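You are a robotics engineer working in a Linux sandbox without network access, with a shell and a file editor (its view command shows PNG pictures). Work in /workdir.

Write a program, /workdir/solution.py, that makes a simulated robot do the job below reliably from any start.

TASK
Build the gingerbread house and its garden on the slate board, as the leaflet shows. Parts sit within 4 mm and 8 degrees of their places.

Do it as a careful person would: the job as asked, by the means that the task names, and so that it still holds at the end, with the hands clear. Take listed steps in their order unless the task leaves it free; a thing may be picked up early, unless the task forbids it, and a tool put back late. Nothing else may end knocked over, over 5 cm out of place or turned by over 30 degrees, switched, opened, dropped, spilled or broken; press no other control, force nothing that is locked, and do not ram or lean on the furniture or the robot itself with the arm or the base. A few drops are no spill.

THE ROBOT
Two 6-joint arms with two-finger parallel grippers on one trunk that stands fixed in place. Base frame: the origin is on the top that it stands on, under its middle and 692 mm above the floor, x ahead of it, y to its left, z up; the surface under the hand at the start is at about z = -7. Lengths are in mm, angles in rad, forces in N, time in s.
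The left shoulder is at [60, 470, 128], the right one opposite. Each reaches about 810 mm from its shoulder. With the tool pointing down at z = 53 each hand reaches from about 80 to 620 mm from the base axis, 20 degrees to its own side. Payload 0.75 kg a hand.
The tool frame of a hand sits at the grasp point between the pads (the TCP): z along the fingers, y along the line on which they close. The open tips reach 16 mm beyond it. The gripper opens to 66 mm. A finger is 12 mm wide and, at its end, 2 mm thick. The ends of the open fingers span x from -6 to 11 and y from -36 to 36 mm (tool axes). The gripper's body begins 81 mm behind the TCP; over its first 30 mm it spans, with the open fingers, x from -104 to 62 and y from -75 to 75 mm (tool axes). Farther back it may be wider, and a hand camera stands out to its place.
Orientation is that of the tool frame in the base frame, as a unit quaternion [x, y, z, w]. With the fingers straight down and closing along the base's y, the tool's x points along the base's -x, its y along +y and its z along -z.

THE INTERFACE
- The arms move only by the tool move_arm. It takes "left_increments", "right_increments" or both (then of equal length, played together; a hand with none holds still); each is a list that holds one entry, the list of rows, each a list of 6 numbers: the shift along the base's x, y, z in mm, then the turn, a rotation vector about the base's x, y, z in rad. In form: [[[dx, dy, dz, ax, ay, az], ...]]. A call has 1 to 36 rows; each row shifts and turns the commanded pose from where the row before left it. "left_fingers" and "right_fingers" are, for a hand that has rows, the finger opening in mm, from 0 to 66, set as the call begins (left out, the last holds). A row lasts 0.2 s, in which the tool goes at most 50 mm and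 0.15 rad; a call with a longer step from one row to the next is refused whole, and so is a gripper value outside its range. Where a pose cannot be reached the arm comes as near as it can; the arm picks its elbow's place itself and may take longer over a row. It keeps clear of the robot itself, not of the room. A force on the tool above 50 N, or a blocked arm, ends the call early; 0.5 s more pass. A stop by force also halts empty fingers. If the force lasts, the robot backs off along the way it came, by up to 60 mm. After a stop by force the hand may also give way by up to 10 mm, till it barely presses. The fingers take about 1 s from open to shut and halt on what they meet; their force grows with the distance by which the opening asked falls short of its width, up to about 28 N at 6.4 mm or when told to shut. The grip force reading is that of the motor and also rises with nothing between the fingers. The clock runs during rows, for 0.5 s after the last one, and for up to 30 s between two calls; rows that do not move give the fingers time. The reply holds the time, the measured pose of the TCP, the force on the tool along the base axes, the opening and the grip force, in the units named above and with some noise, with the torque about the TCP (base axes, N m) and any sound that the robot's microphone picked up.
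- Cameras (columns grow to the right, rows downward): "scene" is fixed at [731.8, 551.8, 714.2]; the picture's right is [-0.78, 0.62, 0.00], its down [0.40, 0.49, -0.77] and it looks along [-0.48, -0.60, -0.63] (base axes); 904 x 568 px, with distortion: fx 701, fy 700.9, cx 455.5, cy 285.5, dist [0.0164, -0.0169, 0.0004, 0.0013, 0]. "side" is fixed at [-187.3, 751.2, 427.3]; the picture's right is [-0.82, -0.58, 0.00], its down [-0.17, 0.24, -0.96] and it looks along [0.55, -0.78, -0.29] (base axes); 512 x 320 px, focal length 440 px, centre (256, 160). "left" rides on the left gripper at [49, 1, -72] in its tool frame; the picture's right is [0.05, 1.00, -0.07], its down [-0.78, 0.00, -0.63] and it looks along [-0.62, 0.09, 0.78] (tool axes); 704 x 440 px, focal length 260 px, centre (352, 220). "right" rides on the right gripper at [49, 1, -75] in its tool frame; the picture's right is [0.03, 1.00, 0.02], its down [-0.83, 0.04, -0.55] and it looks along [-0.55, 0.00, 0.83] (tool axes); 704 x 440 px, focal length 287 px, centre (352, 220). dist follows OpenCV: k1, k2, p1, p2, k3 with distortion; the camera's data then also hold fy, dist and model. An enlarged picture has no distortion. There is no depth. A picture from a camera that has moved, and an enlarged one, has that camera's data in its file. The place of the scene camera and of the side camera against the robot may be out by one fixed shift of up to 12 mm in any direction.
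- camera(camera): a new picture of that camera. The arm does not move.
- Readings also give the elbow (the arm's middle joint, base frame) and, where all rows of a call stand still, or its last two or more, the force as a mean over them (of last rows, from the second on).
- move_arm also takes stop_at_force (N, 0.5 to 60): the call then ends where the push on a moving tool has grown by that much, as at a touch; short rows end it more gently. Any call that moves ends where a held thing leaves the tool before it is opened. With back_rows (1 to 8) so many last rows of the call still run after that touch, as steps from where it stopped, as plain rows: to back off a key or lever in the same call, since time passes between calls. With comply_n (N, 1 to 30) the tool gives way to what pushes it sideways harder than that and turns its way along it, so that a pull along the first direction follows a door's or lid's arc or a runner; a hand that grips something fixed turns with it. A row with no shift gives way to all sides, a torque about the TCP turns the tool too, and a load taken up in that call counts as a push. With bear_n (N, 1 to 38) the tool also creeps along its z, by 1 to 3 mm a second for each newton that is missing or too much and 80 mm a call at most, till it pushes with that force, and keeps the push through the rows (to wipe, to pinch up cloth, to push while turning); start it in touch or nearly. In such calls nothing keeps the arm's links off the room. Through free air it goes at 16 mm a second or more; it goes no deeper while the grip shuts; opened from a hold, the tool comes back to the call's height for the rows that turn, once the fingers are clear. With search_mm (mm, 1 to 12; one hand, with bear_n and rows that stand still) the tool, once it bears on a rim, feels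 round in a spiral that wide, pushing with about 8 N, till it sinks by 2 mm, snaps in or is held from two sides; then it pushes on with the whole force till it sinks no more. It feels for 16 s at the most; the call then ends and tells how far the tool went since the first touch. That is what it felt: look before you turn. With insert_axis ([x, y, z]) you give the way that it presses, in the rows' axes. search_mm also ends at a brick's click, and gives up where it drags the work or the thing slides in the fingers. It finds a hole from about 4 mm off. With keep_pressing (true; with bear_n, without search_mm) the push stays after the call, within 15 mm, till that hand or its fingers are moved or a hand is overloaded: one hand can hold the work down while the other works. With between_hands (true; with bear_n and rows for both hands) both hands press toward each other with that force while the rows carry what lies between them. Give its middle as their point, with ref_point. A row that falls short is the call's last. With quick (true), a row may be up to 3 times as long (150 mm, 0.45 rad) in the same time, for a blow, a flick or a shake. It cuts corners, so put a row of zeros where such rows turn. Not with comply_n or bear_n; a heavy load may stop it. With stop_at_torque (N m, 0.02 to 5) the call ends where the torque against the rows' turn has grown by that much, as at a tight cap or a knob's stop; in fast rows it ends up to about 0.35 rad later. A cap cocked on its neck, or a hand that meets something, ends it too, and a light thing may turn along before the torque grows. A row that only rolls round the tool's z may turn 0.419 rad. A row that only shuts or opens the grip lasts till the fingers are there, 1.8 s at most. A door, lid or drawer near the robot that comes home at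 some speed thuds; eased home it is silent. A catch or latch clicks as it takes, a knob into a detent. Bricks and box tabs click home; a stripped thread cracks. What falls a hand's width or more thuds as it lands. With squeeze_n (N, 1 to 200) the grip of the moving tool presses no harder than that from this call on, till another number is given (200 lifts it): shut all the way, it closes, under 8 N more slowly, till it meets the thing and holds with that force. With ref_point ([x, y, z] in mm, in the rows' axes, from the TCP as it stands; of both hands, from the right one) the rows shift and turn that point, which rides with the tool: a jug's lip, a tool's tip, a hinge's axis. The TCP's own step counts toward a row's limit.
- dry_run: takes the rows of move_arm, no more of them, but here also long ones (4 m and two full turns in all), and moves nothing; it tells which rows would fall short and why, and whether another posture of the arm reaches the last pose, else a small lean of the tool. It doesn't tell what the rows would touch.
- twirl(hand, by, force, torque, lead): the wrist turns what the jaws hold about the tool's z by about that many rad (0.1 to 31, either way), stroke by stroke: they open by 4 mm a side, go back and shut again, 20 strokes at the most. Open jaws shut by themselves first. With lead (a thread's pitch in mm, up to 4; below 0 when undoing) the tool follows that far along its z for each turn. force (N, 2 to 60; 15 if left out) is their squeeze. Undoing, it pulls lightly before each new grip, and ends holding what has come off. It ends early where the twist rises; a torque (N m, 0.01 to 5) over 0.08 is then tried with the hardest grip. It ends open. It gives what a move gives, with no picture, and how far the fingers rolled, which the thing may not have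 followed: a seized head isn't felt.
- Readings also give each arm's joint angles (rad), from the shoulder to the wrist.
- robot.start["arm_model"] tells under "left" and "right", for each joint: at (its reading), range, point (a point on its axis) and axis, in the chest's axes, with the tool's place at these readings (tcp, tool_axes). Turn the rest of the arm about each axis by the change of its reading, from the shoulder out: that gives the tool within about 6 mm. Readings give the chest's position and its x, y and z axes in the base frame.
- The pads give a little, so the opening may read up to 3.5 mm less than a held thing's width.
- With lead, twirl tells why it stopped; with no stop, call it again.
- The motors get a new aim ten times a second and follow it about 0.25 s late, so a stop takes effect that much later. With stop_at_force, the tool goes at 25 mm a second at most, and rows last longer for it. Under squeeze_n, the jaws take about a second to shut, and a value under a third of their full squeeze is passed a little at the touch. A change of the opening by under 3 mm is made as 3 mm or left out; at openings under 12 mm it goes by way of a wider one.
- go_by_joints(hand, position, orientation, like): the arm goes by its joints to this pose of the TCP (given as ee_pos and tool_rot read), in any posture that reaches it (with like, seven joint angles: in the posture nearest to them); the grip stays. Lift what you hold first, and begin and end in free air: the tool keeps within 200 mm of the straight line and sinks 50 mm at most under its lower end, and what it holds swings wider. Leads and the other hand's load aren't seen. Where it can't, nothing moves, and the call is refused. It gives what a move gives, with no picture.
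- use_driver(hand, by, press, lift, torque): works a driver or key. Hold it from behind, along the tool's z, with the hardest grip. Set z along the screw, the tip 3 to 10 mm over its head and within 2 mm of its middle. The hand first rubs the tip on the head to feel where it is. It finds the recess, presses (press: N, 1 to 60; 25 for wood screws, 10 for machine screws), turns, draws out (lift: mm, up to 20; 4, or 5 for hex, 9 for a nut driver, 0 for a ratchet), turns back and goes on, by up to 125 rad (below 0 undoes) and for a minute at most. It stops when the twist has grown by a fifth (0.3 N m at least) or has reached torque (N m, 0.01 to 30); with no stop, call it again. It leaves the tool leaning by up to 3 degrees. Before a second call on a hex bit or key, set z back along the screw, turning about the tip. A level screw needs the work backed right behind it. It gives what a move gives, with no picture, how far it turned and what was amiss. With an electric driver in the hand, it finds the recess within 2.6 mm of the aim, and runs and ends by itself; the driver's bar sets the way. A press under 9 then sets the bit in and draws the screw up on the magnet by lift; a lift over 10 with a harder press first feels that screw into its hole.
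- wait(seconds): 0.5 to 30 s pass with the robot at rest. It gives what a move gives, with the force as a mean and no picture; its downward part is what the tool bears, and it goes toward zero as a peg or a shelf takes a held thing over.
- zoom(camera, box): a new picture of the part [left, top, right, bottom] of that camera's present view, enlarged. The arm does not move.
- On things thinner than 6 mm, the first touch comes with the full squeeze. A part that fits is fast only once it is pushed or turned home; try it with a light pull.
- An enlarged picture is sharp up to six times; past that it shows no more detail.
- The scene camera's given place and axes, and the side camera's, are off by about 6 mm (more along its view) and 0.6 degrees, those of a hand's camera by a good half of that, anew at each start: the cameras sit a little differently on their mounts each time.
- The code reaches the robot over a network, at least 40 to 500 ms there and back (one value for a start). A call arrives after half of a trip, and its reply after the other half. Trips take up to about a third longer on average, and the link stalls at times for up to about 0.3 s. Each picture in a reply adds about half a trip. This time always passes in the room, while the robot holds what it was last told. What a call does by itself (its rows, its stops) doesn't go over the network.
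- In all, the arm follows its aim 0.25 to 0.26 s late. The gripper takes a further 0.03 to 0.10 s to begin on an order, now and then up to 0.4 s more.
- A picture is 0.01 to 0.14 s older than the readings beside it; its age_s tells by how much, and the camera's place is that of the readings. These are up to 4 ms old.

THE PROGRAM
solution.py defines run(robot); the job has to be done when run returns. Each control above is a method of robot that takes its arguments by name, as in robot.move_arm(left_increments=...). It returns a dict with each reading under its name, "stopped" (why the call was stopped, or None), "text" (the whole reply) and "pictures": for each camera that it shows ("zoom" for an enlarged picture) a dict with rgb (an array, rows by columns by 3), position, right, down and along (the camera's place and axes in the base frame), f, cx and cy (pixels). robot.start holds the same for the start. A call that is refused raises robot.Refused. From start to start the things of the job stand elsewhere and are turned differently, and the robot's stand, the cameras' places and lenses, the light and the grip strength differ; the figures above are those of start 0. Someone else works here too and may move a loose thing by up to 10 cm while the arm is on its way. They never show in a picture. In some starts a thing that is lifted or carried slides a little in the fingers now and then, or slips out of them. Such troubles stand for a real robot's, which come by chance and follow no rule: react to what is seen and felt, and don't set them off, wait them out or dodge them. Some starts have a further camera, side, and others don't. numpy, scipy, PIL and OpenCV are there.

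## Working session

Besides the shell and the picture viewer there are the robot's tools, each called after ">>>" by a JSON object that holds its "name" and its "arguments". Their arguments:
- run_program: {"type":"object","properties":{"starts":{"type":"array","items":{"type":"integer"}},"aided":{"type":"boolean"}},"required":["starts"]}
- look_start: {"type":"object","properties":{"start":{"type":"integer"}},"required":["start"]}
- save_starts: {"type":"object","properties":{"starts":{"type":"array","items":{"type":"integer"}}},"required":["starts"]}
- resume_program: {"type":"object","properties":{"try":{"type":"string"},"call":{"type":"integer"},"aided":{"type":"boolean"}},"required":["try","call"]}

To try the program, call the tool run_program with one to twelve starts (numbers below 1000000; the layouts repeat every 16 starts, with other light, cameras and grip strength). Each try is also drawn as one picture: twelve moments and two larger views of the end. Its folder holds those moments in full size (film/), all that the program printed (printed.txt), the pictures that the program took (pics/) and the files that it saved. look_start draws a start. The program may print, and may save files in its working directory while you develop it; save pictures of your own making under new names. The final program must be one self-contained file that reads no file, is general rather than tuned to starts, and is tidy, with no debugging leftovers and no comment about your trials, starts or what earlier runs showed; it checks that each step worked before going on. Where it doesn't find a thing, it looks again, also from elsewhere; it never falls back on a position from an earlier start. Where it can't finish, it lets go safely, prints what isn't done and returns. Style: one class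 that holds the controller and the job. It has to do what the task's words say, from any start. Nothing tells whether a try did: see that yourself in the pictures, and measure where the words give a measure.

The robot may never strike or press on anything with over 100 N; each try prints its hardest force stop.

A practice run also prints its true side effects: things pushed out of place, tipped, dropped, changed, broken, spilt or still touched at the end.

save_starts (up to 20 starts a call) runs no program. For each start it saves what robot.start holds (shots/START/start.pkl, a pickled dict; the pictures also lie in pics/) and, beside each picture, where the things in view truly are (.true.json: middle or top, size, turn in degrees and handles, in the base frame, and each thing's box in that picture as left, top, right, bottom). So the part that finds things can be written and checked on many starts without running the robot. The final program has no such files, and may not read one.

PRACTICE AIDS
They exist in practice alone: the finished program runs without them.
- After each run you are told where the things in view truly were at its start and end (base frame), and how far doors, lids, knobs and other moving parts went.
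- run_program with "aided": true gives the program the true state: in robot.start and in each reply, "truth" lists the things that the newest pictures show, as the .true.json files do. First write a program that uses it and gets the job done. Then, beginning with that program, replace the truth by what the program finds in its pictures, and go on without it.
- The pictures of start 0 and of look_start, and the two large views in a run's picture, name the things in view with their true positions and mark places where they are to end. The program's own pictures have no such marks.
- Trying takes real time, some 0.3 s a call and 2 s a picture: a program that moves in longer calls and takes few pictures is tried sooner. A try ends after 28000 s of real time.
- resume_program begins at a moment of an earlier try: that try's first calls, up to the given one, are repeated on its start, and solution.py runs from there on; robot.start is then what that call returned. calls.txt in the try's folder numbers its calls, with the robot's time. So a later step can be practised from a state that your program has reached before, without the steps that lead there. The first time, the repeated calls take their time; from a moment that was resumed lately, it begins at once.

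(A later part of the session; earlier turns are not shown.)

```bash
cd /workdir && cat src/60_find.py
```

```text
    # ----------------------------------------------------------------------------------------- finding

    def find_board(self, pictures):
        """Finds the board by its clips, and fits the arms' and cameras' errors to where they show."""
        clips = self.board.shape.clips
        matches = [match_clips(picture, clips, self.table + SLAB + 6) for picture in pictures]
        matches = [match for match in matches if match]
        groups = [[b for b in matches if abs(a.place - b.place) < 130 and abs(np.angle(a.factor / b.factor)) < 0.4]
                  for a in matches]
        matches = max(groups, key=lambda group: sum(len(match.found) for match in group), default=[])
        if sum(len(match.found) for match in matches) < 10:
            return False
        place, factor = np.mean([(match.place, match.factor) for match in matches], 0)
        self.put(self.board, shift((place.real, place.imag, self.table)) @ turn(2, np.angle(factor)), ON_TABLE)
        self.loosen(self.board.index, ON_TABLE[1])
        prior = self.state
        for tolerance in (100, 30, 10, 5, 3, 3):
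            tracks = []
            self.locate(pictures)
            for match in matches:
                picture = match.picture
                points = np.repeat(carry(self.model(self.board), clips[match.found]), 2, 0)
                axes = np.tile(picture.pose[:3, :2].T, (len(match.found), 1))
                track = Record(thing=self.board, picture=picture, points=points,
                               normals=unit(np.cross(axes, points - picture.pose[:3, 3])))
                self.linearise(track)
                track.offsets = dot(np.repeat(match.pixels, 2, 0) - track.pixels, track.across)
                track.weights = 0.25 / (1 + (track.offsets / tolerance) ** 2)
                tracks.append(track)
            self.state, covariance = self.correct(prior, tracks)
        self.covariance = covariance
        self.fuse_each([match.picture for match in matches], [self.board])
        self.locate(pictures)
        return True

    def find_camera(self, camera):
        """Works out how a fixed camera truly sits, from the known things in its view."""
        things = [thing for thing in self.things if thing.shape.stuff.any()]
        picture = self.snap(camera.name, self.outline_points(self.board), 110)
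        if picture:
            motion, _ = self.search(things, [picture], picture.pose, 3.5 * CAMERA_ERRORS * (0, 0, 1, 1, 1, 1), 5000)
            camera.mount = inverse(motion) @ picture.pose
            self.forget(camera.index, CAMERA_ERRORS * (0.2, 0.2, 1, 0.1, 0.1, 1))
            lever = np.cross(np.eye(3), carry(inverse(camera.mount), self.middle(self.board)))
            orbit = np.r_[-lever.T, np.eye(3)] * CAMERA_ERRORS[3]
            self.covariance[np.ix_(camera.index, camera.index)] += orbit @ orbit.T
            camera.sound = bool(self.fuse([picture], things)) and self.matches(things) > 150

    def find_again(self, thing, pictures):
        """Looks for a known thing, with all that it carries, near to where it was."""
        if not self.knows(thing):
            return False
        pose, views = self.pose(thing), self.best_views(pictures, thing, 6)
        motion, score = self.search([thing] + self.riders(thing), views, pose, 2 * ON_TABLE[1], 4000)
        if score > 0.4:
            self.put(thing, motion @ pose, ON_TABLE)
        return score > 0.4

    def fuse_each(self, pictures, things):
        """Fuses pictures that were taken at different stands of the arms."""
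        for picture in pictures:
            self.fuse([picture], things)
            for arm in self.arms:
                self.forget(arm.index[24:], JOINT_NOISE)

    def unhidden(self, picture):
        """A mask, eight times coarser than the picture, of where no arm is in the way."""
        if not hasattr(picture, "clear"):
            pixels, rays = pixel_rays(picture, 8)
            hidden = self.behind_robot(picture.pose[:3, 3], carry(picture.pose, 3000 * rays), picture.stands)
            picture.clear = ~ndimage.binary_dilation(hidden.reshape(pixels.shape[:2]))
        return picture.clear

    def level_map(self, pictures, images, cell, height):
        """The mean of the images over a level grid at this height, from those pictures that see it."""
        points, total, count = map_points(cell, self.table + height), 0.1, 0.4
        for picture, image in zip(pictures, images):
            pixels, depth = project(picture, points)
            seen = in_frame(picture, pixels, depth, 1) & pick(self.unhidden(picture), pixels / 8)
            total, count = total + seen * pick(image, pixels), count + seen
        return (total / count).astype(np.float32)

    def likely_poses(self, layers, cell, reach, turns, count):
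        """The level poses at which templates fit their maps best. Each layer is a map and a function that
        gives the signed distance of points (x, y) from the thing's section at that height."""
        span = np.arange(-(reach // cell), reach // cell + 1) * cell
        grid = np.stack(np.meshgrid(span, span, indexing="ij"), -1)
        scores = []
        for yaw in turns:
            score = 0
            for image, section in layers:
                distance = section(grid @ turn(2, yaw)[:2, :2])
                inside, around = distance <= 0, (distance > 3) & (distance < 18)
                kernel = inside / max(inside.sum(), 1) - 0.6 * around / around.sum()
                score = score + cv2.filter2D(image, -1, kernel.astype(np.float32), borderType=cv2.BORDER_CONSTANT)
            scores.append(score / len(layers))
        scores = np.array(scores)
        peaks = np.argwhere((scores == ndimage.maximum_filter(scores, (5, 9, 9), mode="wrap")) & (scores > 0.25))
        peaks = peaks[np.argsort(-scores[tuple(peaks.T)])[:count]]
        return [(scores[k, i, j], shift((*(MAP_LOW + (i * cell, j * cell)), self.table)) @ turn(2, turns[k]))
                for k, i, j in peaks]

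    def find_rack(self, rack, pictures):
        """Finds a rack as a brown oblong of its size; whatever stands in it moves with it."""
        section = oblong(rack.shape.high[:2] * self.scale)
        images = [cv2.morphologyEx(brownness(picture, 0.3), cv2.MORPH_CLOSE, np.ones((7, 7))) for picture in pictures]
        layers = [(self.level_map(pictures, images, 5, height * self.scale) ** 2, section) for height in (3, RACK_TOP)]
        before = self.pose(rack) if self.riders(rack) else None
        others = [self.middle(other) for other in self.racks if other is not rack and self.knows(other)]
        results = []
        for fit, pose in self.likely_poses(layers, 5, 175, np.arange(36) * np.pi / 36, 8):
            if any(length(pose[:3, 3] - other) < 110 for other in others) or len(results) == 3:
                continue
            if before is not None and pose[:3, 0] @ before[:3, 0] < 0:
                pose = pose @ turn(2, np.pi)
            self.put(rack, pose, ON_TABLE)
            motion, score = self.search([rack] + self.riders(rack), self.best_views(pictures, rack, 5), pose,
                                        (16, 16, 0, 0, 0, 0.1), 800)
            results.append((score + fit, score, motion @ pose))
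        _, score, pose = max(results, key=lambda result: result[0], default=(0, 0, before))
        if pose is not None:
            self.put(rack, pose, ON_TABLE)
        return score > 0.2

    def knows(self, thing):
        return among(thing, self.things)

    def best_views(self, pictures, thing, count):
        """Those of the pictures that show the most of the thing."""
        points = carry(self.model(thing), self.random.uniform(thing.shape.low, thing.shape.high, (60, 3)))

        def worth(picture):
            pixels, depth = project(picture, points)
            seen = in_frame(picture, pixels, depth) & pick(self.unhidden(picture), pixels / 8)
            return (seen * np.minimum(picture.f / np.maximum(depth, 50), 1.5)).mean()
        return [picture for picture in sorted(pictures, key=worth, reverse=True)[:count] if worth(picture) > 0.1]

    def read_rack(self, rack, parts, pictures):
        """Works out which of the parts stands in which slot of the rack, and where along it. Gives the
        lead of that reading over the next best one."""
        slots = [self.pose(rack) @ self.sized(shift((0, y, RACK_FLOOR))) for y in rack.shape.slots]
        kinds = sorted({part.kind for part in parts})
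        standing_in = {}
        for _ in range(3):
            scores, poses = np.zeros((len(slots), len(parts))), {}
            for (i, base), kind in itertools.product(enumerate(slots), kinds):
                things, self.trial.shape = self.things, self.shapes[kind]
                self.things = [thing for thing in things if thing is not standing_in.get(i)
                               and (standing_in or thing.on is not rack)]
                self.put(self.trial, base, IN_SLOT)
                tracks = [track for picture in pictures for track in self.outlines(picture, [self.trial], 400)]
                self.things = things
                offsets = np.arange(-30, 30.1, 0.75)
                tries = base @ shift(np.outer(offsets, X))
                fits = self.outline_scores(tracks, tries @ inverse(base), 1.3) - 0.25 * np.abs(offsets)
                poses[i, kind] = tries[fits.argmax()]
                scores[i, [part.kind == kind for part in parts]] = fits.max() - 0.35 * sum(len(t.cues) for t in tracks)
            rows, columns = linear_sum_assignment(-scores)
            settled = all(i in standing_in and standing_in[i].kind == parts[j].kind for i, j in zip(rows, columns))
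            standing_in = {i: parts[j] for i, j in zip(rows, columns)}
            for i, part in standing_in.items():
                self.put(part, poses[i, part.kind], IN_SLOT, on=rack)
            if settled:
                break
        return min(scores[i, j] + scores[k, m] - scores[i, m] - scores[k, j] for (i, j), (k, m)
                   in itertools.combinations(zip(rows, columns), 2) if parts[j].kind != parts[m].kind)

    def find_candy(self, pictures):
        """Finds the candy stick as a strip of red and white stripes."""
        candy, section = self.candy, oblong(np.array([62, 5]) * self.scale)
        images = [stripiness(picture) for picture in pictures]
        results = []
        for lift in (0, 8, 18, 28):
            layer = self.level_map(pictures, images, 4, lift + CANDY_RADIUS), section
            for fit, pose in self.likely_poses([layer], 4, 88, np.arange(36) * np.pi / 36, 1):
                propped = self.gap_around(candy, pose) < 0
                if propped or not lift:
                    results.append((fit, shift(lift * Z) @ pose, PROPPED if propped else LYING))
        if not results:
            return False
        _, pose, play = max(results, key=lambda result: result[0])
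        pivot = candy.shape.middle * self.scale
        self.put(candy, pose, play, pivot=pivot)
        views = self.best_views(pictures, candy, 6)
        motion, score = self.search([candy], views, pose @ shift(pivot), play[1])
        self.put(candy, motion @ pose, play, pivot=pivot)
        self.fuse_each(views, [candy])
        return score > 0.3

    def gap_around(self, part, pose):
        """How far the part at this pose would keep from the other known things."""
        centres = carry(pose, part.shape.rim[:, :3] * self.scale)
        return min((self.distances(thing, centres) - part.shape.rim[:, 3]).min()
                   for thing in self.things if thing is not part)

    def known_mask(self, picture):
        """The pixels that known things take up."""
        mask = np.zeros(picture.size[::-1], np.uint8)
        for thing in self.things:
            pixels, depth = project(picture, carry(self.model(thing), thing.shape.edges[:, 0]))
            if (depth > 30).any():
                cv2.fillConvexPoly(mask, cv2.convexHull(pixels[depth > 30].astype(np.int32)), 1)
        return cv2.dilate(mask, np.ones((9, 9))) > 0

    def evolve(self, rate, tries, spread):
        """The row that rates best, and its rating, after the best of these rows have been varied ever less."""
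        for share in np.geomspace(1, 0.15, 14):
            scores = np.concatenate([rate(some) for some in np.array_split(tries, len(tries) // 4000 + 1)])
            best = tries[np.argsort(-scores)[:int(100 * share ** 2) + 8]]
            tries = np.r_[best, np.repeat(best, 25, 0) + self.random.normal(size=(25 * len(best), 6)) * spread * share]
        return best[0], scores.max()

    def stray_ginger(self, picture):
        """Two images, three times coarser than the picture: how surely it shows gingerbread where no known part
        does (below 0: how surely it doesn't), and the depth of the known things."""
        pixels, rays = pixel_rays(picture, 3)
        behind, stuff = self.first_hits(picture.pose[:3, 3], carry(picture.pose, rays))
        warmth = tones(balanced(picture) * 200 - 8)[..., 0]
        warmth = pick(cv2.morphologyEx(warmth, cv2.MORPH_CLOSE, np.ones((7, 7))), pixels).ravel()
        clear = pick(self.unhidden(picture), pixels / 8).ravel()
        wooden = np.percentile(np.r_[warmth[clear & (stuff == WOOD)], np.ones(30)], 20)
        trust = np.select([stuff == GINGER, (stuff == TABLE) & np.isfinite(behind), stuff == WOOD], [0, 0, 0.5], 1)
        stray = np.clip(1.5 * (warmth - wooden - 1), -1, 1) * clear * trust
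        return stray.reshape(pixels.shape[:2]), (1 + behind / length(rays)).reshape(pixels.shape[:2])

    def stray_spot(self, pictures, near):
        """One of the spots at which the pictures show stray gingerbread; the nearer, the likelier."""
        images = [cv2.resize(self.stray_ginger(picture)[0] + 1, None, fx=3, fy=3) for picture in pictures]
        spots = map_points(8, self.table).reshape(-1, 3)
        odds = self.level_map(pictures, images, 8, 20).ravel() ** 6 * np.exp(-length(spots - near) / 100)
        return self.random.choice(spots, p=odds / odds.sum())

    def resting_poses(self, part, pictures, x, y):
        """For each way to tumble, the pose about x and y in which a lost biscuit accounts for the most stray
        gingerbread."""
        shape, middle, images = part.shape, part.shape.middle * self.scale, list(map(self.stray_ginger, pictures))
        spots = np.mgrid[-1:1:9j, 0:1, -1:1:9j].reshape(3, -1).T * 0.47 * (shape.high - shape.low) + shape.middle
        spots = spots[shape_distance(shape, spots) < 0] * self.scale

        def poses_of(tries):
            poses = turn(2, tries[:, 3]) @ turn(0, tries[:, 4]) @ turn(1, tries[:, 5]) @ shift(-middle)
            lowest = carry(poses, shape.rim[:, :3] * self.scale)[..., 2].min(1) - THICK / 2
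            return shift(np.c_[tries[:, :2], self.table + np.abs(tries[:, 2]) - lowest]) @ poses

        def rate(tries):
            poses, scores = poses_of(tries), 0
            for picture, (stray, known) in zip(pictures, images):
                pixels, depth = project(picture, carry(poses, spots))
                seen = in_frame(picture, pixels, depth) & (depth < pick(known, pixels / 3))
                facing = np.abs(dot(unit(carry(poses, middle) - picture.pose[:3, 3]), poses[:, :3, 1]))
                scores = scores + (seen * pick(stray, pixels / 3)).mean(1) * (facing + 0.1)
            return scores

        heading = np.arctan2(part.trace[1, 0], part.trace[0, 0])
        for tilt, spin in np.radians(TUMBLES):
            tries = self.random.laplace((x, y, 0, heading, tilt, spin), (40, 40, 0, abs(tilt) / 2 + spin, 0, spin / 8),
                                        (6000, 6))
            tries[:, 2] = self.random.choice((0, SLAB, RACK_TOP), len(tries)) * self.scale
            yield poses_of(self.evolve(rate, tries, (8, 8, 4, 0.2, 0.02, 0.05))[0][None])[0]

    def find_fallen(self, part, pictures, x, y):
        """Finds a lost biscuit about x and y, however it has come to stand, lean or lie."""
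        middle, results = part.shape.middle * self.scale, []
        others = [other for other in self.parts if self.knows(other)]
        for pose in list(self.resting_poses(part, pictures, x, y)):
            for _ in range(3):
                self.put(part, pose, FALLEN, pivot=middle)
                motion, score = self.search([part], pictures, pose @ shift(middle), FALLEN[1])
                pose = motion @ pose
            if all(np.median(self.distances(other, self.outline_points(part))) > 3 for other in others):
                shown = sum(len(track.cues) for picture in pictures for track in self.outlines(picture, [part]))
                results.append(((score - 0.25) * shown, pose))
        if not results:
            return False
        _, pose = max(results, key=lambda result: result[0])
        if part.kind == "roof panel" and pose[2, 2] < 0:  # it looks the same either way up
            pose = pose @ shift(middle) @ turn(1, np.pi) @ shift(-middle)
        self.put(part, pose, FALLEN, pivot=middle)
        heap = [part] + [other for other in others if self.distances(other, self.outline_points(part)).min() < 8]
        self.fit(pictures, heap, heap)
        return part.shown > 120 and part.matched > 0.6

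    def find_leaflet(self, pictures):
        """Finds the leaflet on its stand by its grid of dark prints: its place, turn, lean and size."""
        self.remove(self.leaflet)
        around = np.array([(0, 0, 0), (-50, 0, -22), (50, 0, -22), (-48, 0, 24), (0, 0, -42)])
        spots = (np.array(PRINTS)[:, None] + around).reshape(-1, 3)
        shades = [cv2.GaussianBlur(np.float32(picture.tones[..., 1]), (0, 0), 3.5) for picture in pictures]
        for picture, shade in zip(pictures, shades):
            shade[self.known_mask(picture)] = np.nan

        def rate(tries):
            poses = shift(tries[:, :3]) @ turn(2, tries[:, 3]) @ turn(0, -tries[:, 4])
            points, scores = carry(poses, spots * tries[:, 5, None, None]), np.zeros(len(tries))
            for picture, shade in zip(pictures, shades):
                near = np.flatnonzero(in_frame(picture, *project(picture, points[:, ::3 * len(around)])).any(1))
                pixels, depth = project(picture, points[near].reshape(-1, len(PRINTS), len(around), 3))
                seen = (in_frame(picture, pixels, depth) & pick(self.unhidden(picture), pixels / 8)).all(-1)
                light = pick(shade, pixels)
                darker = (light[..., 1:].min(-1) + light[..., 1:].mean(-1)) / 2 - light[..., 0]
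                scores[near] += np.nansum(seen * np.clip(np.tanh(darker) - 0.2, -0.3, 1), 1)
            return scores

        tries = self.random.uniform((300, -600, self.table, -2.5, 0.4, 0.93),
                                    (760, 600, self.table, -0.65, 0.4, 1.1), (60000, 6))
        best, score = self.evolve(rate, tries, (18, 18, 0, 0.08, 0.05, 0.04))
        if score > 6:
            self.leaflet.shape = leaflet_shape(best[4], best[5] / self.scale)
            self.put(self.leaflet, shift(best[:3]) @ turn(2, best[3]), ON_TABLE)

    def find_rest(self, pictures):
        """Finds the small wooden rest that came with the candy stick."""
        self.remove(self.rest)
        section = oblong(self.rest.shape.high[:2] * self.scale - 2)
        images = [brownness(picture, 0.3) * ~self.known_mask(picture) for picture in pictures]
        low = self.level_map(pictures, images, 4, 8) - self.level_map(pictures, images, 4, 70)
        for fit, pose in self.likely_poses([(low, section)], 4, 68, np.arange(24) * np.pi / 24, 1):
            if fit > 0.42:
                self.put(self.rest, pose, ON_TABLE)

    def map_room(self, pictures):
        """Maps whatever else stands on the table: that is where the ground is neither bare nor under a known
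        thing. The first map takes all of it to be tall, the second leaves out what the cameras see through, the
        third also its margins, and the last holds only the robot's own stand."""
        ground = map_points(ROOM_CELL, self.table)
        heights = (np.arange(60) + 0.5) * ROOM_CELL
        cells = (ground[:, :, None] + np.outer(heights[heights < TALLEST], Z)).astype(np.float32)
        apart = np.full(ground.shape[:2], np.inf)
        for thing in self.things:
            local = carry(inverse(self.model(thing)), ground + Z * (self.middle(thing)[2] - self.table))
            apart = np.minimum(apart, np.maximum(thing.shape.low - local, local - thing.shape.high).max(-1))
        plain, empty = np.zeros((2,) + cells.shape[:3])
        for picture in pictures:
            patches, known = bare_patches(picture), self.known_mask(picture)
            pixels, depth = project(picture, ground[(apart > 12) & (apart < 36)])
            beside_things = pick(patches, pixels[in_frame(picture, pixels, depth)])
            of_table = np.bincount(beside_things, minlength=patches.max() + 1) > 25
            pixels, depth = project(picture, cells)
            seen = in_frame(picture, pixels, depth, 1) & pick(self.unhidden(picture), pixels / 8)
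            plain += seen * pick(np.where(known, 0.3, np.where(patches > 0, 1, -0.4)), pixels)
            empty += seen * pick(np.where(known, 0.5, np.where(of_table[patches] & (patches > 0), 1, -0.25)), pixels)
        plates = (ground[..., 0] < 175) & (np.abs(ground[..., 1]) > 355)
        post = length(ground[..., :2] - (-7, 0)) < 56
        unknown = (apart > 14) & ~ndimage.binary_dilation(plates | post, iterations=5)
        footing = ndimage.binary_opening((plain[..., :3].mean(-1) < 0) & unknown, np.ones((3, 3)))
        footing = ndimage.binary_dilation(footing, iterations=2) & unknown
        filled = ndimage.binary_opening(footing[..., None] & (empty < 0.2), np.ones((2, 2, 2)))
        joined = ndimage.binary_dilation(filled, iterations=2)
        rooted = ndimage.binary_propagation(filled & (cells[..., 2] < 40), mask=joined)
        mast = mast_distance(ground[:, :, None] + np.outer(heights, Z)) < 0
        self.rooms = []
        for skyline in (footing * TALLEST, ((filled & rooted) * (cells[..., 2] - self.table)).max(-1), 0):
            skyline = skyline + 10.0 * plates + 105.0 * post
            skyline[:, [0, -1]] = TALLEST
            distances = ndimage.distance_transform_edt((heights > skyline[..., None]) & ~mast)
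            self.rooms.append((distances.astype(np.float32) - 0.5) * ROOM_CELL)
        self.rooms.insert(2, np.minimum(self.rooms[1] + 20, self.rooms[2]))
        self.room = self.rooms[0]
```

```bash
cd /workdir && cat src/70_move.py
```

```text
    # ------------------------------------------------------------------------------------------ moving

    def aim(self, arm, q, effort):
        """The command that holds these joint readings with this effort, but for the arm's own lead."""
        return self.as_read(arm, q + np.clip(effort, -joint_slack(q), joint_slack(q)) - SAG * joint_loads(q))

    def rows_for(self, arm, way):
        """The rows that lead through these joint readings, with each joint's friction taken up."""
        rows, sense = [], np.zeros(6)
        for before, q in zip([arm.q, *way], way):
            sense = np.clip(sense + (q - before) / 0.002, -1, 1)
            aim = self.aim(arm, q, sense * joint_slack(q))
            aim = shift(aim[:3, 3]) @ twist(arm.lead) @ shift(-aim[:3, 3]) @ aim
            row = step_between(arm.command, aim)
            count = int(max(length(row[:3]) / 49, length(row[3:]) / 0.149)) + 1
            rows += [row / count] * count
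            arm.command = aim
            arm.lead_doubt += length((q - before) * JOINT_REACH) / 250
        return np.array(rows)

    def play(self, moves, touching=False, **options):
        """Runs the rows of one arm or of both together. Unless it may be touching something, an arm learns
        how far its command has to lead it. Raises RuntimeError if an arm was stopped."""
        count = max(len(rows) for _, rows in moves)
        padded = {arm.name + "_increments": np.pad(rows, ((0, count - len(rows)), (0, 0))) for arm, rows in moves}
        for first in range(0, count, 36):
            batch = {key: [rows[first:first + 36].tolist()] for key, rows in padded.items()}
            reply = self.robot.move_arm(**batch, **options)
            halted = reply["stopped"] or "out of reach" in reply["text"]
            if halted:
                break
        for arm in self.arms:
            self.read(arm, reply)
        for arm, _ in moves:
            self.forget(arm.index[24:], JOINT_NOISE)
            if halted:
                arm.command, arm.lead_doubt = self.as_read(arm, arm.q), 100.0
            if halted or not (touching or self.pressure(arm) > TOUCH):
                arm.lead_doubt /= arm.lead_doubt + 1
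                arm.lead += arm.lead_doubt * (step_between(self.aim(arm, arm.q, arm.effort), arm.command) - arm.lead)
        if halted:
            raise RuntimeError("an arm was stopped: %s" % (reply["stopped"] or "out of reach"))
        if not touching and any(self.pressure(arm) > 2.5 * TOUCH for arm, _ in moves):
            raise RuntimeError("an arm came down on something")

    def lever(self, arm):
        return length(link_frames(arm.q)[5, :2, 3])

    def pressure(self, arm):
        """How hard the hand presses down, from the shoulder's torque beyond its friction."""
        return (arm.effort - joint_slack(arm.q))[1] * STIFFNESS[1] * 1000 / self.lever(arm)

    def set_fingers(self, arm, opening):
        """Opens the fingers so far, or at 0 shuts them gently, and waits till they are at rest."""
        for _ in range(4):
            gap = arm.gap
            if abs(gap - opening) > 2:
                self.play([(arm, np.zeros((1, 6)))], True, squeeze_n=200 if gap > 13 < opening else SQUEEZE,
                          **{arm.name + "_fingers": opening})
            if abs(arm.gap - gap) < 1:
                break

    def paced(self, arm, nodes, pace=42.0):
        """Joint readings along straight lines through the nodes, a row apart, with a soft start and end."""
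        fine = np.concatenate([np.linspace(a, b, 40) for a, b in zip([arm.q, *nodes], nodes)])
        poses = self.as_read(arm, fine)
        steps = step_between(poses[:-1], poses[1:])
        gone = np.r_[0, np.cumsum(np.maximum(length(steps[:, :3]) / pace, length(steps[:, 3:]) / 0.145) + 1e-9)]
        ramp = np.arange(1, int(gone[-1]) + 4) / 3
        marks = np.cumsum(np.minimum(np.minimum(ramp, ramp[::-1]), 1))
        return np.stack([np.interp(marks / marks[-1] * gone[-1], gone, joint) for joint in fine.T], -1)

    def steer(self, arm, tool, touching=False):
        """Moves the tool straight towards this true pose; gives what is left of the way."""
        start = self.tool(arm)
        step = step_between(start, tool)
        count = int(max(length(step[:3]) / 7, length(step[3:]) / 0.08)) + 1
        way = self.joints_for(arm, blend(start, tool, np.arange(count + 1) / count))
        self.play([(arm, self.rows_for(arm, way[1:] + arm.q - way[0]))], touching)
        return step_between(self.tool(arm), tool)

    def settle(self, arm, tool, tolerance, touching=False):
        """Steers the tool until it is within the tolerances along its own x, y and z, or bears on something."""
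        for _ in range(4):
            left = step_between(self.tool(arm), tool)
            there = (np.abs(left[:3] @ tool[:3, :3]) < tolerance).all() and length(left[3:]) < 0.015
            if there or self.pressure(arm) > TOUCH:
                break
            self.steer(arm, tool, touching)

    def lower(self, arm, tool_at, start, end, boldness=1.0):
        """Lowers the tool from level to level, by strides that are harmless for the arm's stiffness at this
        reach. Tells whether it got to the end without being held up."""
        stride = boldness * np.clip(self.lever(arm) ** 2 / 50e3, 1.8, 3.6)
        for level in np.linspace(start, end, int(max(start - end, 0) / stride) + 2)[1:]:
            if all(self.pressure_after(arm, tool_at(level)) > 6.4 for _ in range(2)):
                return False
        return True

    def pressure_after(self, arm, tool):
        """Steers the tool; gives how hard it then presses, with each mm that it stays too high counted as 2 N."""
        return -2 * self.steer(arm, tool, True)[2] + self.pressure(arm)

    # --------------------------------------------------------------------------------------- clearances

    def hand_balls(self, gap, part=None, seat=None):
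        """Balls that fill the fingers, and outline the part that they hold at this seat."""
        balls = finger_balls(gap)
        if part is None:
            return balls
        rim = carry(seat, part.shape.rim[:, :3] * self.scale)
        load = np.concatenate([rim, np.broadcast_to(part.shape.rim[:, 3:], rim.shape[:-1] + (1,))], -1)
        return np.concatenate([np.broadcast_to(balls, rim.shape[:-2] + balls.shape), load], -2)

    def present_hand(self, arm):
        return self.hand_balls(arm.gap, arm.held, arm.held and inverse(self.tool(arm)) @ self.pose(arm.held))

    def room_at(self, points):
        """How far the points are from what the map holds."""
        cells = (points - np.r_[MAP_LOW, self.table + ROOM_CELL / 2]) / ROOM_CELL
        mapped = ndimage.map_coordinates(self.room, np.moveaxis(cells, -1, 0), order=1, mode="nearest")
        return np.minimum(mapped, MAP_HIGH[1] + 60 - np.abs(points[..., 1]))

    def clearance(self, arm, q, hand=None, spared=(), alone=False):
        """How far the arm keeps from everything but the spared things, at each of these joint readings; its hand
        is as it is now unless other balls are given for it. Unless it is alone, that includes the other arm and the
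        postures which that arm has claimed. The robot guards its mast and bases by the readings, so these count too."""
        hand = self.present_hand(arm) if hand is None else hand
        centres, radii = arm_balls(self.links(arm, q), hand)
        as_read, _ = arm_balls(arm.shoulder @ link_frames(q), hand)
        guarded = np.minimum(mast_distance(as_read), base_distance(as_read)) - 8
        free = np.min([centres[..., 2] - self.table, self.room_at(centres), guarded], 0)
        own = length(centres[:, FIRST_HAND:, None] - centres[:, None, :FIRST_FOREARM]) - radii[:FIRST_FOREARM]
        free[:, FIRST_HAND:] = np.minimum(free[:, FIRST_HAND:], own.min(-1))
        reach = np.broadcast_to(radii + 40, free.shape)
        for thing in self.things:
            if thing.arm is None and not among(thing, spared):
                near = length(centres - self.middle(thing)) < length(thing.shape.high - thing.shape.middle) + reach
                local = carry(inverse(self.model(thing)), centres[near])
                free[near] = np.minimum(free[near], shape_distance(thing.shape, local, reach[near]) * self.scale)
        if not alone:
            other = self.other(arm)
            stands, widths = arm_balls(self.links(other, np.r_[[other.q], other.claim]), self.present_hand(other))
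            for stand in stands:
                free = np.minimum(free, (cdist(centres.reshape(-1, 3), stand) - widths).min(1).reshape(free.shape))
        return np.minimum((free - radii)[:, FIRST_MOVING:].min(1), 45)

    def crowded(self, arm, q):
        """Whether the other arm leaves this one too little room at these joint readings."""
        return self.clearance(arm, q[None])[0] < min(self.clearance(arm, q[None], alone=True)[0] - 1, BERTH)

    def high_postures(self, arm, count):
        """Random joint readings with the hand well above the table."""
        places = self.random.uniform((150, -120, 190), (480, 520, 360), (count, 3)) * (1, arm.side, 1)
        outward = np.arctan2(places[:, 1] - arm.shoulder[1, 3], places[:, 0] - arm.shoulder[0, 3])
        lean, roll = self.random.uniform((0, -2.6), (1.0, 2.6), (count, 2)).T
        q = self.joints_for(arm, shift(places) @ turn(2, outward) @ turn(1, np.pi - lean) @ turn(2, roll))
        return q[joint_room(q) > 0.05]

    def route(self, arm, goal, alone=False, care=0.75):
        """The corners of a clear path to these joint readings, or None."""
        ends = np.array([arm.q, goal])
        tools = self.links(arm, ends)[:, 5]
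        near = [shift(up * Z) @ tools @ shift(-back * Z) for up in (0, 30, 70, 120, 180) for back in (0, 40, 90)][1:]
        raised = [ends - (0, angle, 0, 0, 0, 0) for angle in (0.2, 0.4)]
        near = np.concatenate([self.joints_for(arm, np.concatenate(near))] + raised)
        far = self.high_postures(arm, 40)
        far[::2, 5] = ends[:, 5].mean()
        nodes = np.r_[ends, near[joint_room(near) > 0], far[joint_room(far) > 0]]
        free = self.clearance(arm, nodes, alone=alone)
        kept = (free > min(free[:2].min() + 2, BERTH) * care / 0.75) | (np.arange(len(nodes)) < 2)
        nodes, free = nodes[kept], free[kept]
        spans = cdist(nodes * JOINT_REACH, nodes * JOINT_REACH)
        costs, checked = spans + 25, set()
        for _ in range(150):
            before = dijkstra(costs, indices=0, return_predecessors=True)[1]
            if before[1] < 0:
                break
            path = [1]
            while path[0]:
                path.insert(0, before[path[0]])
            for a, b in set(zip(path, path[1:])) - checked:
                shares = np.linspace(0, 1, int(spans[a, b] / 12) + 3)
                way = nodes[a] + np.outer(shares, nodes[b] - nodes[a])
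                needed = np.minimum(free[a] + 0.06 * spans[a, b] * shares, free[b] + 0.06 * spans[a, b] * shares[::-1])
                needed = np.minimum(np.minimum(care * needed, needed) - 1, BERTH)
                if joint_room(way).min() < min(0, joint_room(ends).min()) or (
                        self.clearance(arm, way, alone=alone) < needed)[1:-1].any():
                    costs[a, b] = costs[b, a] = np.inf
                    break
                checked.add((a, b))
            else:
                return nodes[path[1:]]
        return self.route(arm, goal, alone, care / 2) if care > 0.5 else None

    def lone_route(self, arm, goal):
        """A route that leaves the other arm out of account, if need be by a leaner map; or None."""
        for room in self.rooms[:-1]:
            self.room = np.maximum(self.room, room)
            nodes = self.route(arm, goal, alone=True)
            if nodes is not None:
                return nodes
        return None

    def travel(self, arm, *goals, meeting=False):
        """Takes the arm to the first of these joint readings that it can get to. Unless they are to meet,
        the other arm makes way if it has to."""
        for goal in goals:
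            if meeting or not self.crowded(arm, goal):
                nodes = self.route(arm, goal)
                if nodes is not None:
                    break
        else:
            nodes = None if meeting else self.lone_route(arm, goals[0])
            if nodes is None:
                raise RuntimeError("no clear way for the %s arm" % arm.name)
            self.make_way(self.other(arm), self.paced(arm, nodes)[::-2])
        self.play([(arm, self.rows_for(arm, self.paced(arm, nodes)))])

    def approach(self, arm, tools, meeting=False):
        """Takes the tool to the first of these poses, with the other arm clear of all of them."""
        postures = self.joints_for(arm, np.array(tools))
        other, arm.claim = self.other(arm), postures
        crowded = self.crowded(other, other.q)
        arm.claim = postures[:0]
        if crowded and not meeting:
            self.make_way(other, postures)
        self.travel(arm, postures[0], meeting=meeting)
        return postures

    def make_way(self, arm, postures):
        """Moves the arm clear of these postures of the other one."""
        other = self.other(arm)
        claim, other.claim = other.claim, np.r_[other.claim, postures]
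        spots = np.r_[[arm.q], self.high_postures(arm, 200)]
        costs = length((spots - arm.q) * JOINT_REACH) - 30 * self.clearance(arm, spots)
        other.claim = claim[:0]
        nodes = next((nodes for nodes in (self.route(arm, spot) for spot in spots[np.argsort(costs)[:4]])
                      if nodes is not None), None)
        other.claim = claim
        if nodes is None:
            raise RuntimeError("the %s arm can't make way" % arm.name)
        if length(nodes[-1] - arm.q):
            self.play([(arm, self.rows_for(arm, self.paced(arm, nodes)))])
```

```bash
cd /workdir && cat src/80_plan.py src/85_look.py
```

```text
    # ---------------------------------------------------------------------------------------- planning

    def face_grips(self, shape):
        """The tool's pose in a part's frame, the cost, the width held and the opening, for grips on its faces."""
        width = 2 * shape.high[1]
        for (x, z), lean in itertools.product(np.multiply(shape.holds, self.scale), np.radians(range(-90, 91, 10))):
            pose = shift((x, 0, z)) @ turn(1, np.pi + lean) @ shift(-PAD)
            outline = carry(inverse(pose), shape.edges[:, 0] * self.scale) - PAD
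            depth = -outline[np.abs(outline[:, 0]) < 9, 2].min()
            if depth < STANDOFF - 16 and outline[:, 2].min() > -62:
                yield pose, abs(x) / 70 + 0.5 * lean ** 2 + np.exp(-depth / 12), width, width + OPENING - THICK

    def edge_grips(self, shape):
        """The same for grips of the fingertips on its edges."""
        ways = itertools.product(shape.pinches, np.radians(range(-60, 61, 20)), (0, np.pi), (0, 4))
        for (x, z, slant, width), lean, roll, depth in ways:
            pose = self.sized(shift((x, 0, z))) @ turn(0, -np.pi / 2) @ turn(2, np.radians(slant) + roll)
            pose, opening = pose @ turn(1, lean) @ shift(depth * Z - TIP), min(width * self.scale + 7, WIDE)
            fingers = finger_balls(opening)
            if (shape_distance(shape, carry(pose, fingers[:, :3]) / self.scale) > fingers[:, 3]).all():
                lever = length(shape.middle - (x, 0, z))
                yield pose, 3 + lever / 70 + 0.5 * lean ** 2 - depth / 8, width * self.scale, opening

    def grips(self, shape):
        """The table of the ways to hold a part. The second half are the first ones turned about its upright axis."""
        if not hasattr(shape, "grips"):
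            rows = [(*row, False) for row in self.face_grips(shape)] + [(*row, True) for row in self.edge_grips(shape)]
            rows += [(turn(2, np.pi) @ pose, *rest) for pose, *rest in rows]
            poses, costs, widths, openings, edgewise = map(np.array, zip(*rows))
            fingers = np.array([np.r_[finger_balls(opening), finger_balls(width)[:18]]
                                for opening, width in zip(openings, widths)])
            hands = np.array([np.r_[LINK_BALLS[FIRST_HAND:, 1:], balls] for balls in fingers])
            shape.grips = Record(poses=poses, costs=costs, widths=widths, openings=openings, edgewise=edgewise,
                                 fingers=fingers, balls=hands[..., :3], radii=hands[0, :, 3])
            shape.grips.apart = self.hands_apart(shape.grips, carry(poses, shape.grips.balls))
        return shape.grips

    def hands_apart(self, grips, givers):
        """How far hands, given by their balls' centres in a part's frame, are from one that takes the part over
        with each of its grips. It is taken over by its faces only."""
        apart, takers = np.zeros((len(givers), len(grips.poses))), carry(grips.poses, grips.balls)
        for grip in np.flatnonzero(~grips.edgewise):
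            gaps = (cdist(givers.reshape(-1, 3), takers[grip]) - grips.radii).min(1)
            apart[:, grip] = (gaps.reshape(len(givers), -1) - grips.radii).min(1)
        return apart

    def strain(self, arm, tools, hand, spared=(), least=1.0, allowed=True):
        """The cost of going through tool poses, given by stage and by candidate: infinite where one is out of
        reach or leaves less than the least clearance, and raised where it comes near to that."""
        q = self.joints_for(arm, tools)
        room, costs = joint_room(q).min(0), np.full(tools.shape[1], np.inf)
        fit = allowed & (room > 0) & (np.ptp(q, axis=0).max(-1) < 1.5)
        if fit.any():
            hand = hand[fit] if hand.ndim == 3 else hand
            free = np.min([self.clearance(arm, stage[fit], hand, spared, alone=True) for stage in q], 0)
            costs[fit] = np.where(free > least, 2 * np.exp((least - free) / (3 + least)), np.inf)
        return costs + 1.5 * np.exp(-np.abs(room) / 0.1) + np.exp((0.36 - q[..., 2].min(0)) / 0.2)

    def hold_on(self, part):
        """The pose, in a held part's frame, of the tool that holds it; and the grip that comes nearest to that."""
        held = inverse(self.pose(part)) @ self.tool(part.arm)
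        return held, length(step_between(self.grips(part.shape).poses, held) * (1, 1, 1, 60, 60, 60)).argmin()

    def apart_from_holder(self, part):
        """For each grip, how far a hand that takes the part over with it is from the one that holds it."""
        grips, (held, grip) = self.grips(part.shape), self.hold_on(part)
        return self.hands_apart(grips, carry(held, grips.balls[[grip]]))[0]

    def slanted(self, part, grip, slant):
        """The tool's pose, or poses, for a grip that is taken at a slant. The closing fingers then tip a biscuit
        up, or swing the candy stick round."""
        hinge = shift(carry(grip, PAD)) @ turn(1, -np.pi / 2) if part is self.candy else grip @ shift(PAD)
        return self.pose(part) @ hinge @ turn(0, slant) @ inverse(hinge) @ grip

    def opening(self, grips, grip, slant):
        return grips.openings[grip] + 3 * grips.widths[grip] * abs(slant)

    def pick_costs(self, arm, part):
        """For each slant and each grip, the cost of taking the part so. A part in a hand has only the grip that
        it is in; only one that lies loose is taken by its edges, or at a slant."""
        grips = self.grips(part.shape)
        costs = np.full((len(SLANTS), len(grips.poses)), np.inf)
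        if part.arm is arm:
            costs[0, self.hold_on(part)[1]] = 0
        for row, slant in enumerate(() if part.arm else SLANTS[:1] if part.on else SLANTS):
            tools, top = self.slanted(part, grips.poses, slant), self.lift_height(part, slant)
            stages = [tools @ shift(-back * Z) for back in (1.5 * (part is self.candy), 18, STANDOFF)]
            stages = np.array(stages + [shift(up * Z) @ tools for up in (top / 2, top)])
            allowed = ~grips.edgewise & (tools[:, 2, 2] < -0.3) if slant else ~grips.edgewise | (not part.on)
            costs[row] = self.strain(arm, stages, grips.fingers, [part], allowed=allowed)
            if slant:
                swung = carry(tools @ inverse(grips.poses), part.shape.rim[:, :3] * self.scale)
                costs[row] += self.strain(arm, stages[:3], finger_balls(self.opening(grips, 0, slant)),
                                          allowed=np.isfinite(costs[row]))
                costs[row] += 3 + abs(slant) + 2 * (self.room_at(swung).min(1) < CANDY_RADIUS)
        return costs

    def lift_height(self, part, slant):
        scooped = 0 if part is self.candy else 120 * abs(slant)
        return max(part.place.gates if part.place else (), default=12) * self.scale + 24 + scooped

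    def least_room(self, place):
        """The clearance that the fingers need at a place: more where two parts interlock, with some play."""
        return 3.0 if len(place.gates) > 1 else 1.0

    def site(self, place):
        return self.pose(place.on) @ self.sized(place.pose) if place.on else place.pose

    def retreat(self, tool, back, place):
        """The tool's pose, or poses, drawn back so far from a part that was let go at this place. A roof panel
        rests on the lower finger, which therefore leaves up the slope so as not to drag it aside."""
        if place and place.kind == "roof panel":
            uphill = np.cross(self.site(place)[:3, 0], tool[..., :3, 1])
            return shift(back * uphill * np.sign(uphill[..., 2:])) @ tool
        return tool @ shift(-back * Z)

    def place_costs(self, arm, place, part):
        """For each grip, the cost of setting the part down with it, and where against the place it is let go."""
        grips = self.grips(part.shape)
        poses = grips.poses.copy()
        if part.arm:
            held, grip = self.hold_on(part)
            poses[[grip, grip - len(poses) // 2]] = held, turn(2, np.pi) @ held
        costs, ends = np.full(len(poses), np.inf), np.tile(np.eye(4), (len(poses), 1, 1))
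        fingers = np.concatenate([finger_balls(grips.widths[0] + more) for more in (5, 0)])
        for rank, end in enumerate(RELEASES.get(place.kind, [np.eye(4)])):
            tools = self.site(place) @ end @ poses
            top = max(place.gates, default=0) * self.scale + 28 - end[2, 3]
            stages = [self.retreat(tools, back, place) for back in (0, 18, STANDOFF)]
            stages += [shift(up * Z) @ tools for up in (top / 2, top)]
            cost = self.strain(arm, np.array(stages), fingers, [part], self.least_room(place), ~grips.edgewise)
            cost += 0.25 * rank
            ends[cost < costs], costs = end, np.minimum(cost, costs)
        return costs, ends

    def plan(self, place, part):
        """The cheapest way of the part to its place, as a cost, a chain of (arm, grip, slant) with a handover
        between each two, and the pose against the place at which the part is let go."""
        grips = self.grips(part.shape)
        count, apart = len(grips.poses), grips.apart.copy()
        if part.arm:
            apart[self.hold_on(part)[1]] = self.apart_from_holder(part)
        busy = np.array([[np.inf if arm.held and arm.held is not part else 0] for arm in self.arms])
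        costs, ends = map(np.array, zip(*(self.place_costs(arm, place, part) for arm in self.arms)))
        turned = np.roll(costs, count // 2, 1)
        ends = np.where((turned < costs)[..., None, None], np.roll(ends, count // 2, 1) @ turn(2, np.pi), ends)
        handover = np.where(apart > 5, 2.2 + 2 * np.exp((5 - apart) / 4), np.inf)
        ahead = [np.minimum(costs, turned) + grips.costs + busy]  # by the count of handovers still to come
        for _ in range(2):
            ahead.append((handover + ahead[-1][::-1, None]).min(-1) + 0.6 * grips.costs + busy)
        picks = np.array([self.pick_costs(arm, part) for arm in self.arms])
        total = np.array(ahead) + picks.min(1)
        left, side, grip = np.unravel_index(total.argmin(), total.shape)
        chain = [(self.arms[side], grip, SLANTS[picks[side, :, grip].argmin()])]
        for later in ahead[:left][::-1]:
            side = 1 - side
            grip = (handover[grip] + later[side]).argmin()
            chain.append((self.arms[side], grip, 0))
        return Record(cost=total.min(), place=place, part=part, chain=chain, end=ends[side, grip])

    def meeting(self, giver, grip):
        """The giver's joint readings at which the other hand can take its part with this grip."""
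        part, taker = giver.held, self.other(giver)
        held, _ = self.hold_on(part)
        down, across = unit(held[:3, 2] + grip[:3, 2]), unit(grip[:3, 2] - held[:3, 2]) * giver.side
        middle = shift((held[:3, 3] + grip[:3, 3]) / 2)
        middle[:3, :3] = np.c_[np.cross(down, across), across, -down]
        spots = self.random.uniform((190, -120, 170, -0.5, -1.2, -0.7), (460, 120, 330, 0.5, 0.4, 0.7), (400, 6))
        poses = twist(spots) @ inverse(middle)
        costs = self.strain(giver, np.array([poses @ held, poses @ held @ shift(-STANDOFF * Z)]),
                            self.hand_balls(OPENING, part, inverse(held)), least=12)
        costs += self.strain(taker, np.array([poses @ grip, poses @ grip @ shift(-STANDOFF * Z)]),
                             finger_balls(OPENING), least=12)
        if not np.isfinite(costs.min()):
            raise RuntimeError("no room to hand the %s over" % part.kind)
        return self.joints_for(giver, poses[(costs + 0.4 * np.abs(spots[:, 4])).argmin()] @ held)

    def viewpoint(self, arm, points, facing, groups, taken=()):
        """The few joint readings from which the arm's camera best sees each group of things about these points.
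        It should look along the direction facing, or against it, and not as in the pictures already taken."""
        camera, middle = self.cameras[arm.name], points.mean(0)
        nearest = 140 + 0.7 * length(points - middle).max()
        heading, dip, roll, distance = self.random.uniform((-np.pi, 0.2, -np.pi, nearest),
                                                           (np.pi, 1.4, np.pi, 520), (4000, 4)).T
        rays = shift(middle) @ turn(2, heading) @ turn(1, np.pi / 2 + dip) @ shift(-np.outer(distance, Z))
        q = self.joints_for(arm, rays @ turn(2, roll) @ turn(0, -0.25) @ inverse(camera.mount))
        worth = (2 * np.minimum(np.abs(rays[:, :3, 2] @ facing), 0.7) - distance / 250
                 - length((q - arm.q) * JOINT_REACH) / 900)
        for picture in taken:
            worth -= np.exp(-length(unit(middle - picture.pose[:3, 3]) - rays[:, :3, 2]) / 0.4)
        best = np.flatnonzero(joint_room(q) > 0.05)
        best = best[np.argsort(-worth[best])[:250]]
        best = best[self.clearance(arm, q[best], finger_balls(WIDE)) > 22][:36:3]
        if not len(best):
            raise RuntimeError("no view for the %s hand" % arm.name)
        other = self.other(arm)
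        for i in best:
            view = Record(pose=self.lens_pose(camera, q[i]), f=camera.f * 2, centre=camera.centre * 2,
                          size=camera.size * 2, stands=[(arm, q[i], WIDE), (other, other.q, other.gap)])
            for group in groups:
                shown = [track.points for track in self.outlines(view, group)] + [np.zeros((0, 3))]
                worth[i] += np.log(8 + (cdist(np.concatenate(shown), points).min(1) < 40).sum())
        return q[best[np.argsort(-worth[best])[:4]]]

    # ----------------------------------------------------------------------------------------- looking

    def overview(self):
        """Takes both hands along their stations over the table and gives the pictures."""
        pictures = []
        for x, y, z, heading, lean, roll in STATIONS:
            goals = []
            for arm in self.arms:
                angles = self.random.normal(np.radians((heading * arm.side, 180 + lean, roll * arm.side)), 0.04)
                tool = shift((x, y * arm.side, z)) @ turn(2, angles[0]) @ turn(1, angles[1]) @ turn(0, angles[2])
                goals.append((arm, solve_joints(inverse(arm.shoulder) @ tool)))
            if self.rooms and (not pictures or any(arm.held for arm in self.arms)):
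                for arm, goal in goals:
                    if self.clearance(arm, goal[None], alone=True) > BERTH:
                        self.travel(arm, goal)
                    if not arm.held:
                        self.set_fingers(arm, WIDE)
            else:
                self.play([(arm, self.rows_for(arm, self.paced(arm, [goal]))) for arm, goal in goals])
            pictures += [self.snap(arm.name) for arm in self.arms]
        return pictures

    def survey(self):
        """Finds the board, the racks, all parts and whatever stands in the way."""
        pictures, whole = self.overview(), self.snap("scene")
        if not (self.find_again(self.board, pictures) or self.find_board(pictures + [whole])):
            raise RuntimeError("the board was not found")
        for rack in self.racks:
            if not (self.find_again(rack, pictures) or self.find_rack(rack, pictures + [whole])):
                raise RuntimeError("the %s was not found" % rack.kind)
        self.fuse_each(pictures, [self.board] + self.racks)
        unread = [rack for rack in self.racks if not rack.studied]
        for rack in unread:
            self.read_rack(rack, rack.stock, self.best_views(pictures, rack, 4))
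        for camera in self.cameras.values():
            if not camera.sound:
                self.find_camera(camera)
        if whole.camera.sound:
            self.locate([whole])
            pictures.append(whole)
        for part in self.parts[:-1]:
            if not (part.on or part.arm):
                self.seek(part, pictures)
        if not (self.candy.arm or self.in_place(self.candy) or self.find_candy(pictures)):
            self.remove(self.candy)
        self.find_leaflet(pictures)
        self.find_rest(pictures)
        self.map_room(pictures)
        for rack in unread:
            self.study_rack(rack)
        self.surveyed = True

    def outline_points(self, thing):
        return carry(self.model(thing), thing.shape.edges[::max(1, len(thing.shape.edges) // 60), 0])

    def study_rack(self, rack):
        """Takes close views of a rack until it is sure which part stands in which slot."""
        arm, pictures, things = self.arms[int(self.middle(rack)[1] < 0)], [], [rack] + rack.stock
        while len(pictures) < 4:
            points = np.concatenate([self.outline_points(thing) for thing in things])
            self.travel(arm, *self.viewpoint(arm, points, self.pose(rack)[:3, 1] * 1.4, [rack.stock], pictures))
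            pictures.append(self.snap(arm.name, points))
            self.fuse(pictures[-1:], [rack, self.board])
            if len(pictures) > 1 and self.read_rack(rack, rack.stock, pictures) > 60:
                break
        self.fuse_each(pictures, things)
        for part in rack.stock:
            part.slot = Record(kind="slot", on=rack, pose=shift(part.seat[:3, 3] * (0, 1, 1)),
                               gates=(RACK_TOP - RACK_FLOOR,), play=IN_SLOT)
        rack.studied = True

    def seen(self, *things):
        """Whether the last look recognised these things, taken together."""
        shown = sum(thing.shown for thing in things)
        return shown >= 12 and self.matches(things) > 0.42 * shown

    def matches(self, things):
        return sum(thing.shown * thing.matched for thing in things)

    def look(self, names, points, subject=None):
        """Fits the things about these points to new pictures."""
        pictures = [self.snap(name, points) for name in names if self.cameras[name].sound]
        pictures = [picture for picture in pictures if picture]
        self.fit(pictures, [thing for thing in self.things
                            if thing.shape.stuff.any() and self.distances(thing, points).min() < 60], [subject])
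        return pictures

    def fit(self, pictures, things, subjects):
        """Fits the things to the pictures. A subject, a held part or a thing on the table is searched for if it
        matches poorly; any other thing that does so is noted as missed."""
        for thing in self.things:
            thing.shown = 0
        prior = self.state, self.covariance
        self.fuse(pictures, things)
        for thing in sorted(things, key=lambda thing: bool(thing.on)):
            if among(thing, subjects) or not thing.on:
                prior = self.follow_up(thing, things, pictures, prior)
        for thing in things:
            if thing.shown > 80:
                thing.missed = thing.matched < 0.3

    def follow_up(self, thing, things, pictures, prior):
        """Searches for a thing that seems to have been displaced, in those pictures that don't show it edge on,
        and keeps the find if the things then fit clearly better. Gives the prior for any further fit."""
        group, frame, seat = [thing] + self.riders(thing), self.pose(thing) @ shift(thing.pivot), thing.seat
        shown, matches = sum(other.shown for other in group), self.matches(things)
        if shown - self.matches(group) < max(18, 0.3 * shown):
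            return prior
        views = [picture for picture in pictures if thing.shape.stuff[0] != GINGER
                 or abs(unit(self.middle(thing) - picture.pose[:3, 3]) @ frame[:3, 1]) > 0.25]
        motion, score = self.search(group, views, frame, thing.play[1])
        if score < max(self.search(group, views, frame, np.zeros(6), 10)[1] + 0.12, 0.3):
            return prior
        before = self.state, self.covariance, [(other.shown, other.matched) for other in things]
        thing.seat = seat @ twist(self.state[thing.index]) @ inverse(frame) @ motion @ frame
        self.state, self.covariance = moved = prior[0].copy(), prior[1].copy()
        self.state[thing.index] = 0
        self.loosen(thing.index, thing.play[1] / 10)
        self.fuse(pictures, things)
        shown = sum(other.shown for other in group)
        if self.matches(things) - matches > max(18, 0.18 * shown) and self.matches(group) > 0.6 * shown:
            return moved
        thing.seat, self.state, self.covariance = seat, *before[:2]
        for other, result in zip(things, before[2]):
            other.shown, other.matched = result
        return prior

    def view(self, arm, points, facing, groups, pictures):
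        """Takes the arm to a viewpoint that is unlike those of the pictures."""
        self.travel(arm, *self.viewpoint(arm, points, facing, groups, pictures))
        self.set_fingers(arm, WIDE)

    def examine(self, arm, points, facing, groups, helpers=(), pictures=None):
        """Looks from up to three new places, until each group of things has been recognised."""
        pictures = [] if pictures is None else pictures
        for _ in range(3):
            self.view(arm, points, facing, groups, pictures)
            pictures += self.look(helpers or [arm.name], points, groups[0][0])
            if all(self.seen(*group) for group in groups):
                return True
        return False

    def free_arm(self, pose):
        """The empty hand that is nearest to this pose."""
        return min((arm for arm in self.arms if not arm.held), key=lambda arm: self.miss(arm, pose))

    def misfit(self, part, pose):
        """How far the part is from this pose, either way round, in units of what is allowed."""
        middle = shift(part.shape.middle * self.scale)
        steps = step_between(pose @ turn(2, np.array([0, np.pi])) @ middle, self.pose(part) @ middle)
        if part is self.candy:
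            steps[:, 3:] = np.cross(pose[:3, 0], self.pose(part)[:3, 0])
        return max(length(steps[0, :3]) / 4, length(steps[:, 3:]).min() / np.radians(8))

    def in_place(self, part):
        return among(part.place, self.places) and not part.astray

    def doubtful(self):
        """The parts that count as placed, but no longer seem to sit well."""
        return [part for part in self.parts if self.in_place(part) and not self.covered(part)
                and (part.missed or self.misfit(part, self.site(part.place)) > TOLERATED)]

    def covered(self, part):
        """Whether a part of a later step sits on this one."""
        later = [other for other in self.parts if self.in_place(other) and other.place.step > part.place.step]
        return any(self.distances(part, carry(self.model(other), other.shape.edges[:, 0])).min() < 3 for other in later)

    def inspect(self, part, place):
        """Looks afresh from two sides whether the part is at this place, and how it sits there."""
        site, pictures = self.site(place), []
        self.note_placed(part, place)
        self.loosen(part.index, 2 * IN_PLACE[0])
        arm, points = self.free_arm(site), self.outline_points(part)
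        found = sum(self.examine(arm, points, site[:3, 1], [[part]], self.cameras, pictures) for _ in range(2))
        part.astray, part.missed = self.misfit(part, site) > TOLERATED, False
        return found > 0

    def confirm(self, part):
        if not self.inspect(part, part.place):
            self.lose(part)
            raise RuntimeError("the %s has left its place" % part.kind)

    def seek(self, part, overview):
        """Looks for a lost biscuit: in a slot or a place where it was lost, fallen there, or fallen elsewhere."""
        self.remove(part)
        last = carry(part.trace, part.shape.middle)
        for place in [part.slot] + [place for place in self.due_places() if place.kind == part.kind]:
            if length(self.site(place)[:2, 3] - last[:2]) < 40 and self.inspect(part, place) and part.matched > 0.6:
                return
            self.remove(part)
        for x, y, _ in (last, self.stray_spot(overview, last)):
            arm, pictures = self.free_arm(shift((x, y, 0))), []
            points = corners((-70, -70, 0), (70, 70, 60)) + (x, y, self.table)
            for names in 3 * [[arm.name]] + [self.cameras]:
                self.view(arm, points, Z, [], pictures)
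                pictures += self.look(names, points)
            if self.find_fallen(part, pictures, x, y):
                return
            self.remove(part)

    def review(self):
        """Looks over the whole board with each hand."""
        parts, pictures = self.riders(self.board), []
        for part in parts:
            self.loosen(part.index, IN_PLACE[0])
        for arm, facing in zip(self.arms, self.pose(self.board)[:3, :2].T):
            self.examine(arm, np.array([self.middle(part) for part in parts]), facing, [[self.board] + parts],
                         self.cameras, pictures)
        self.reviewed = True
```

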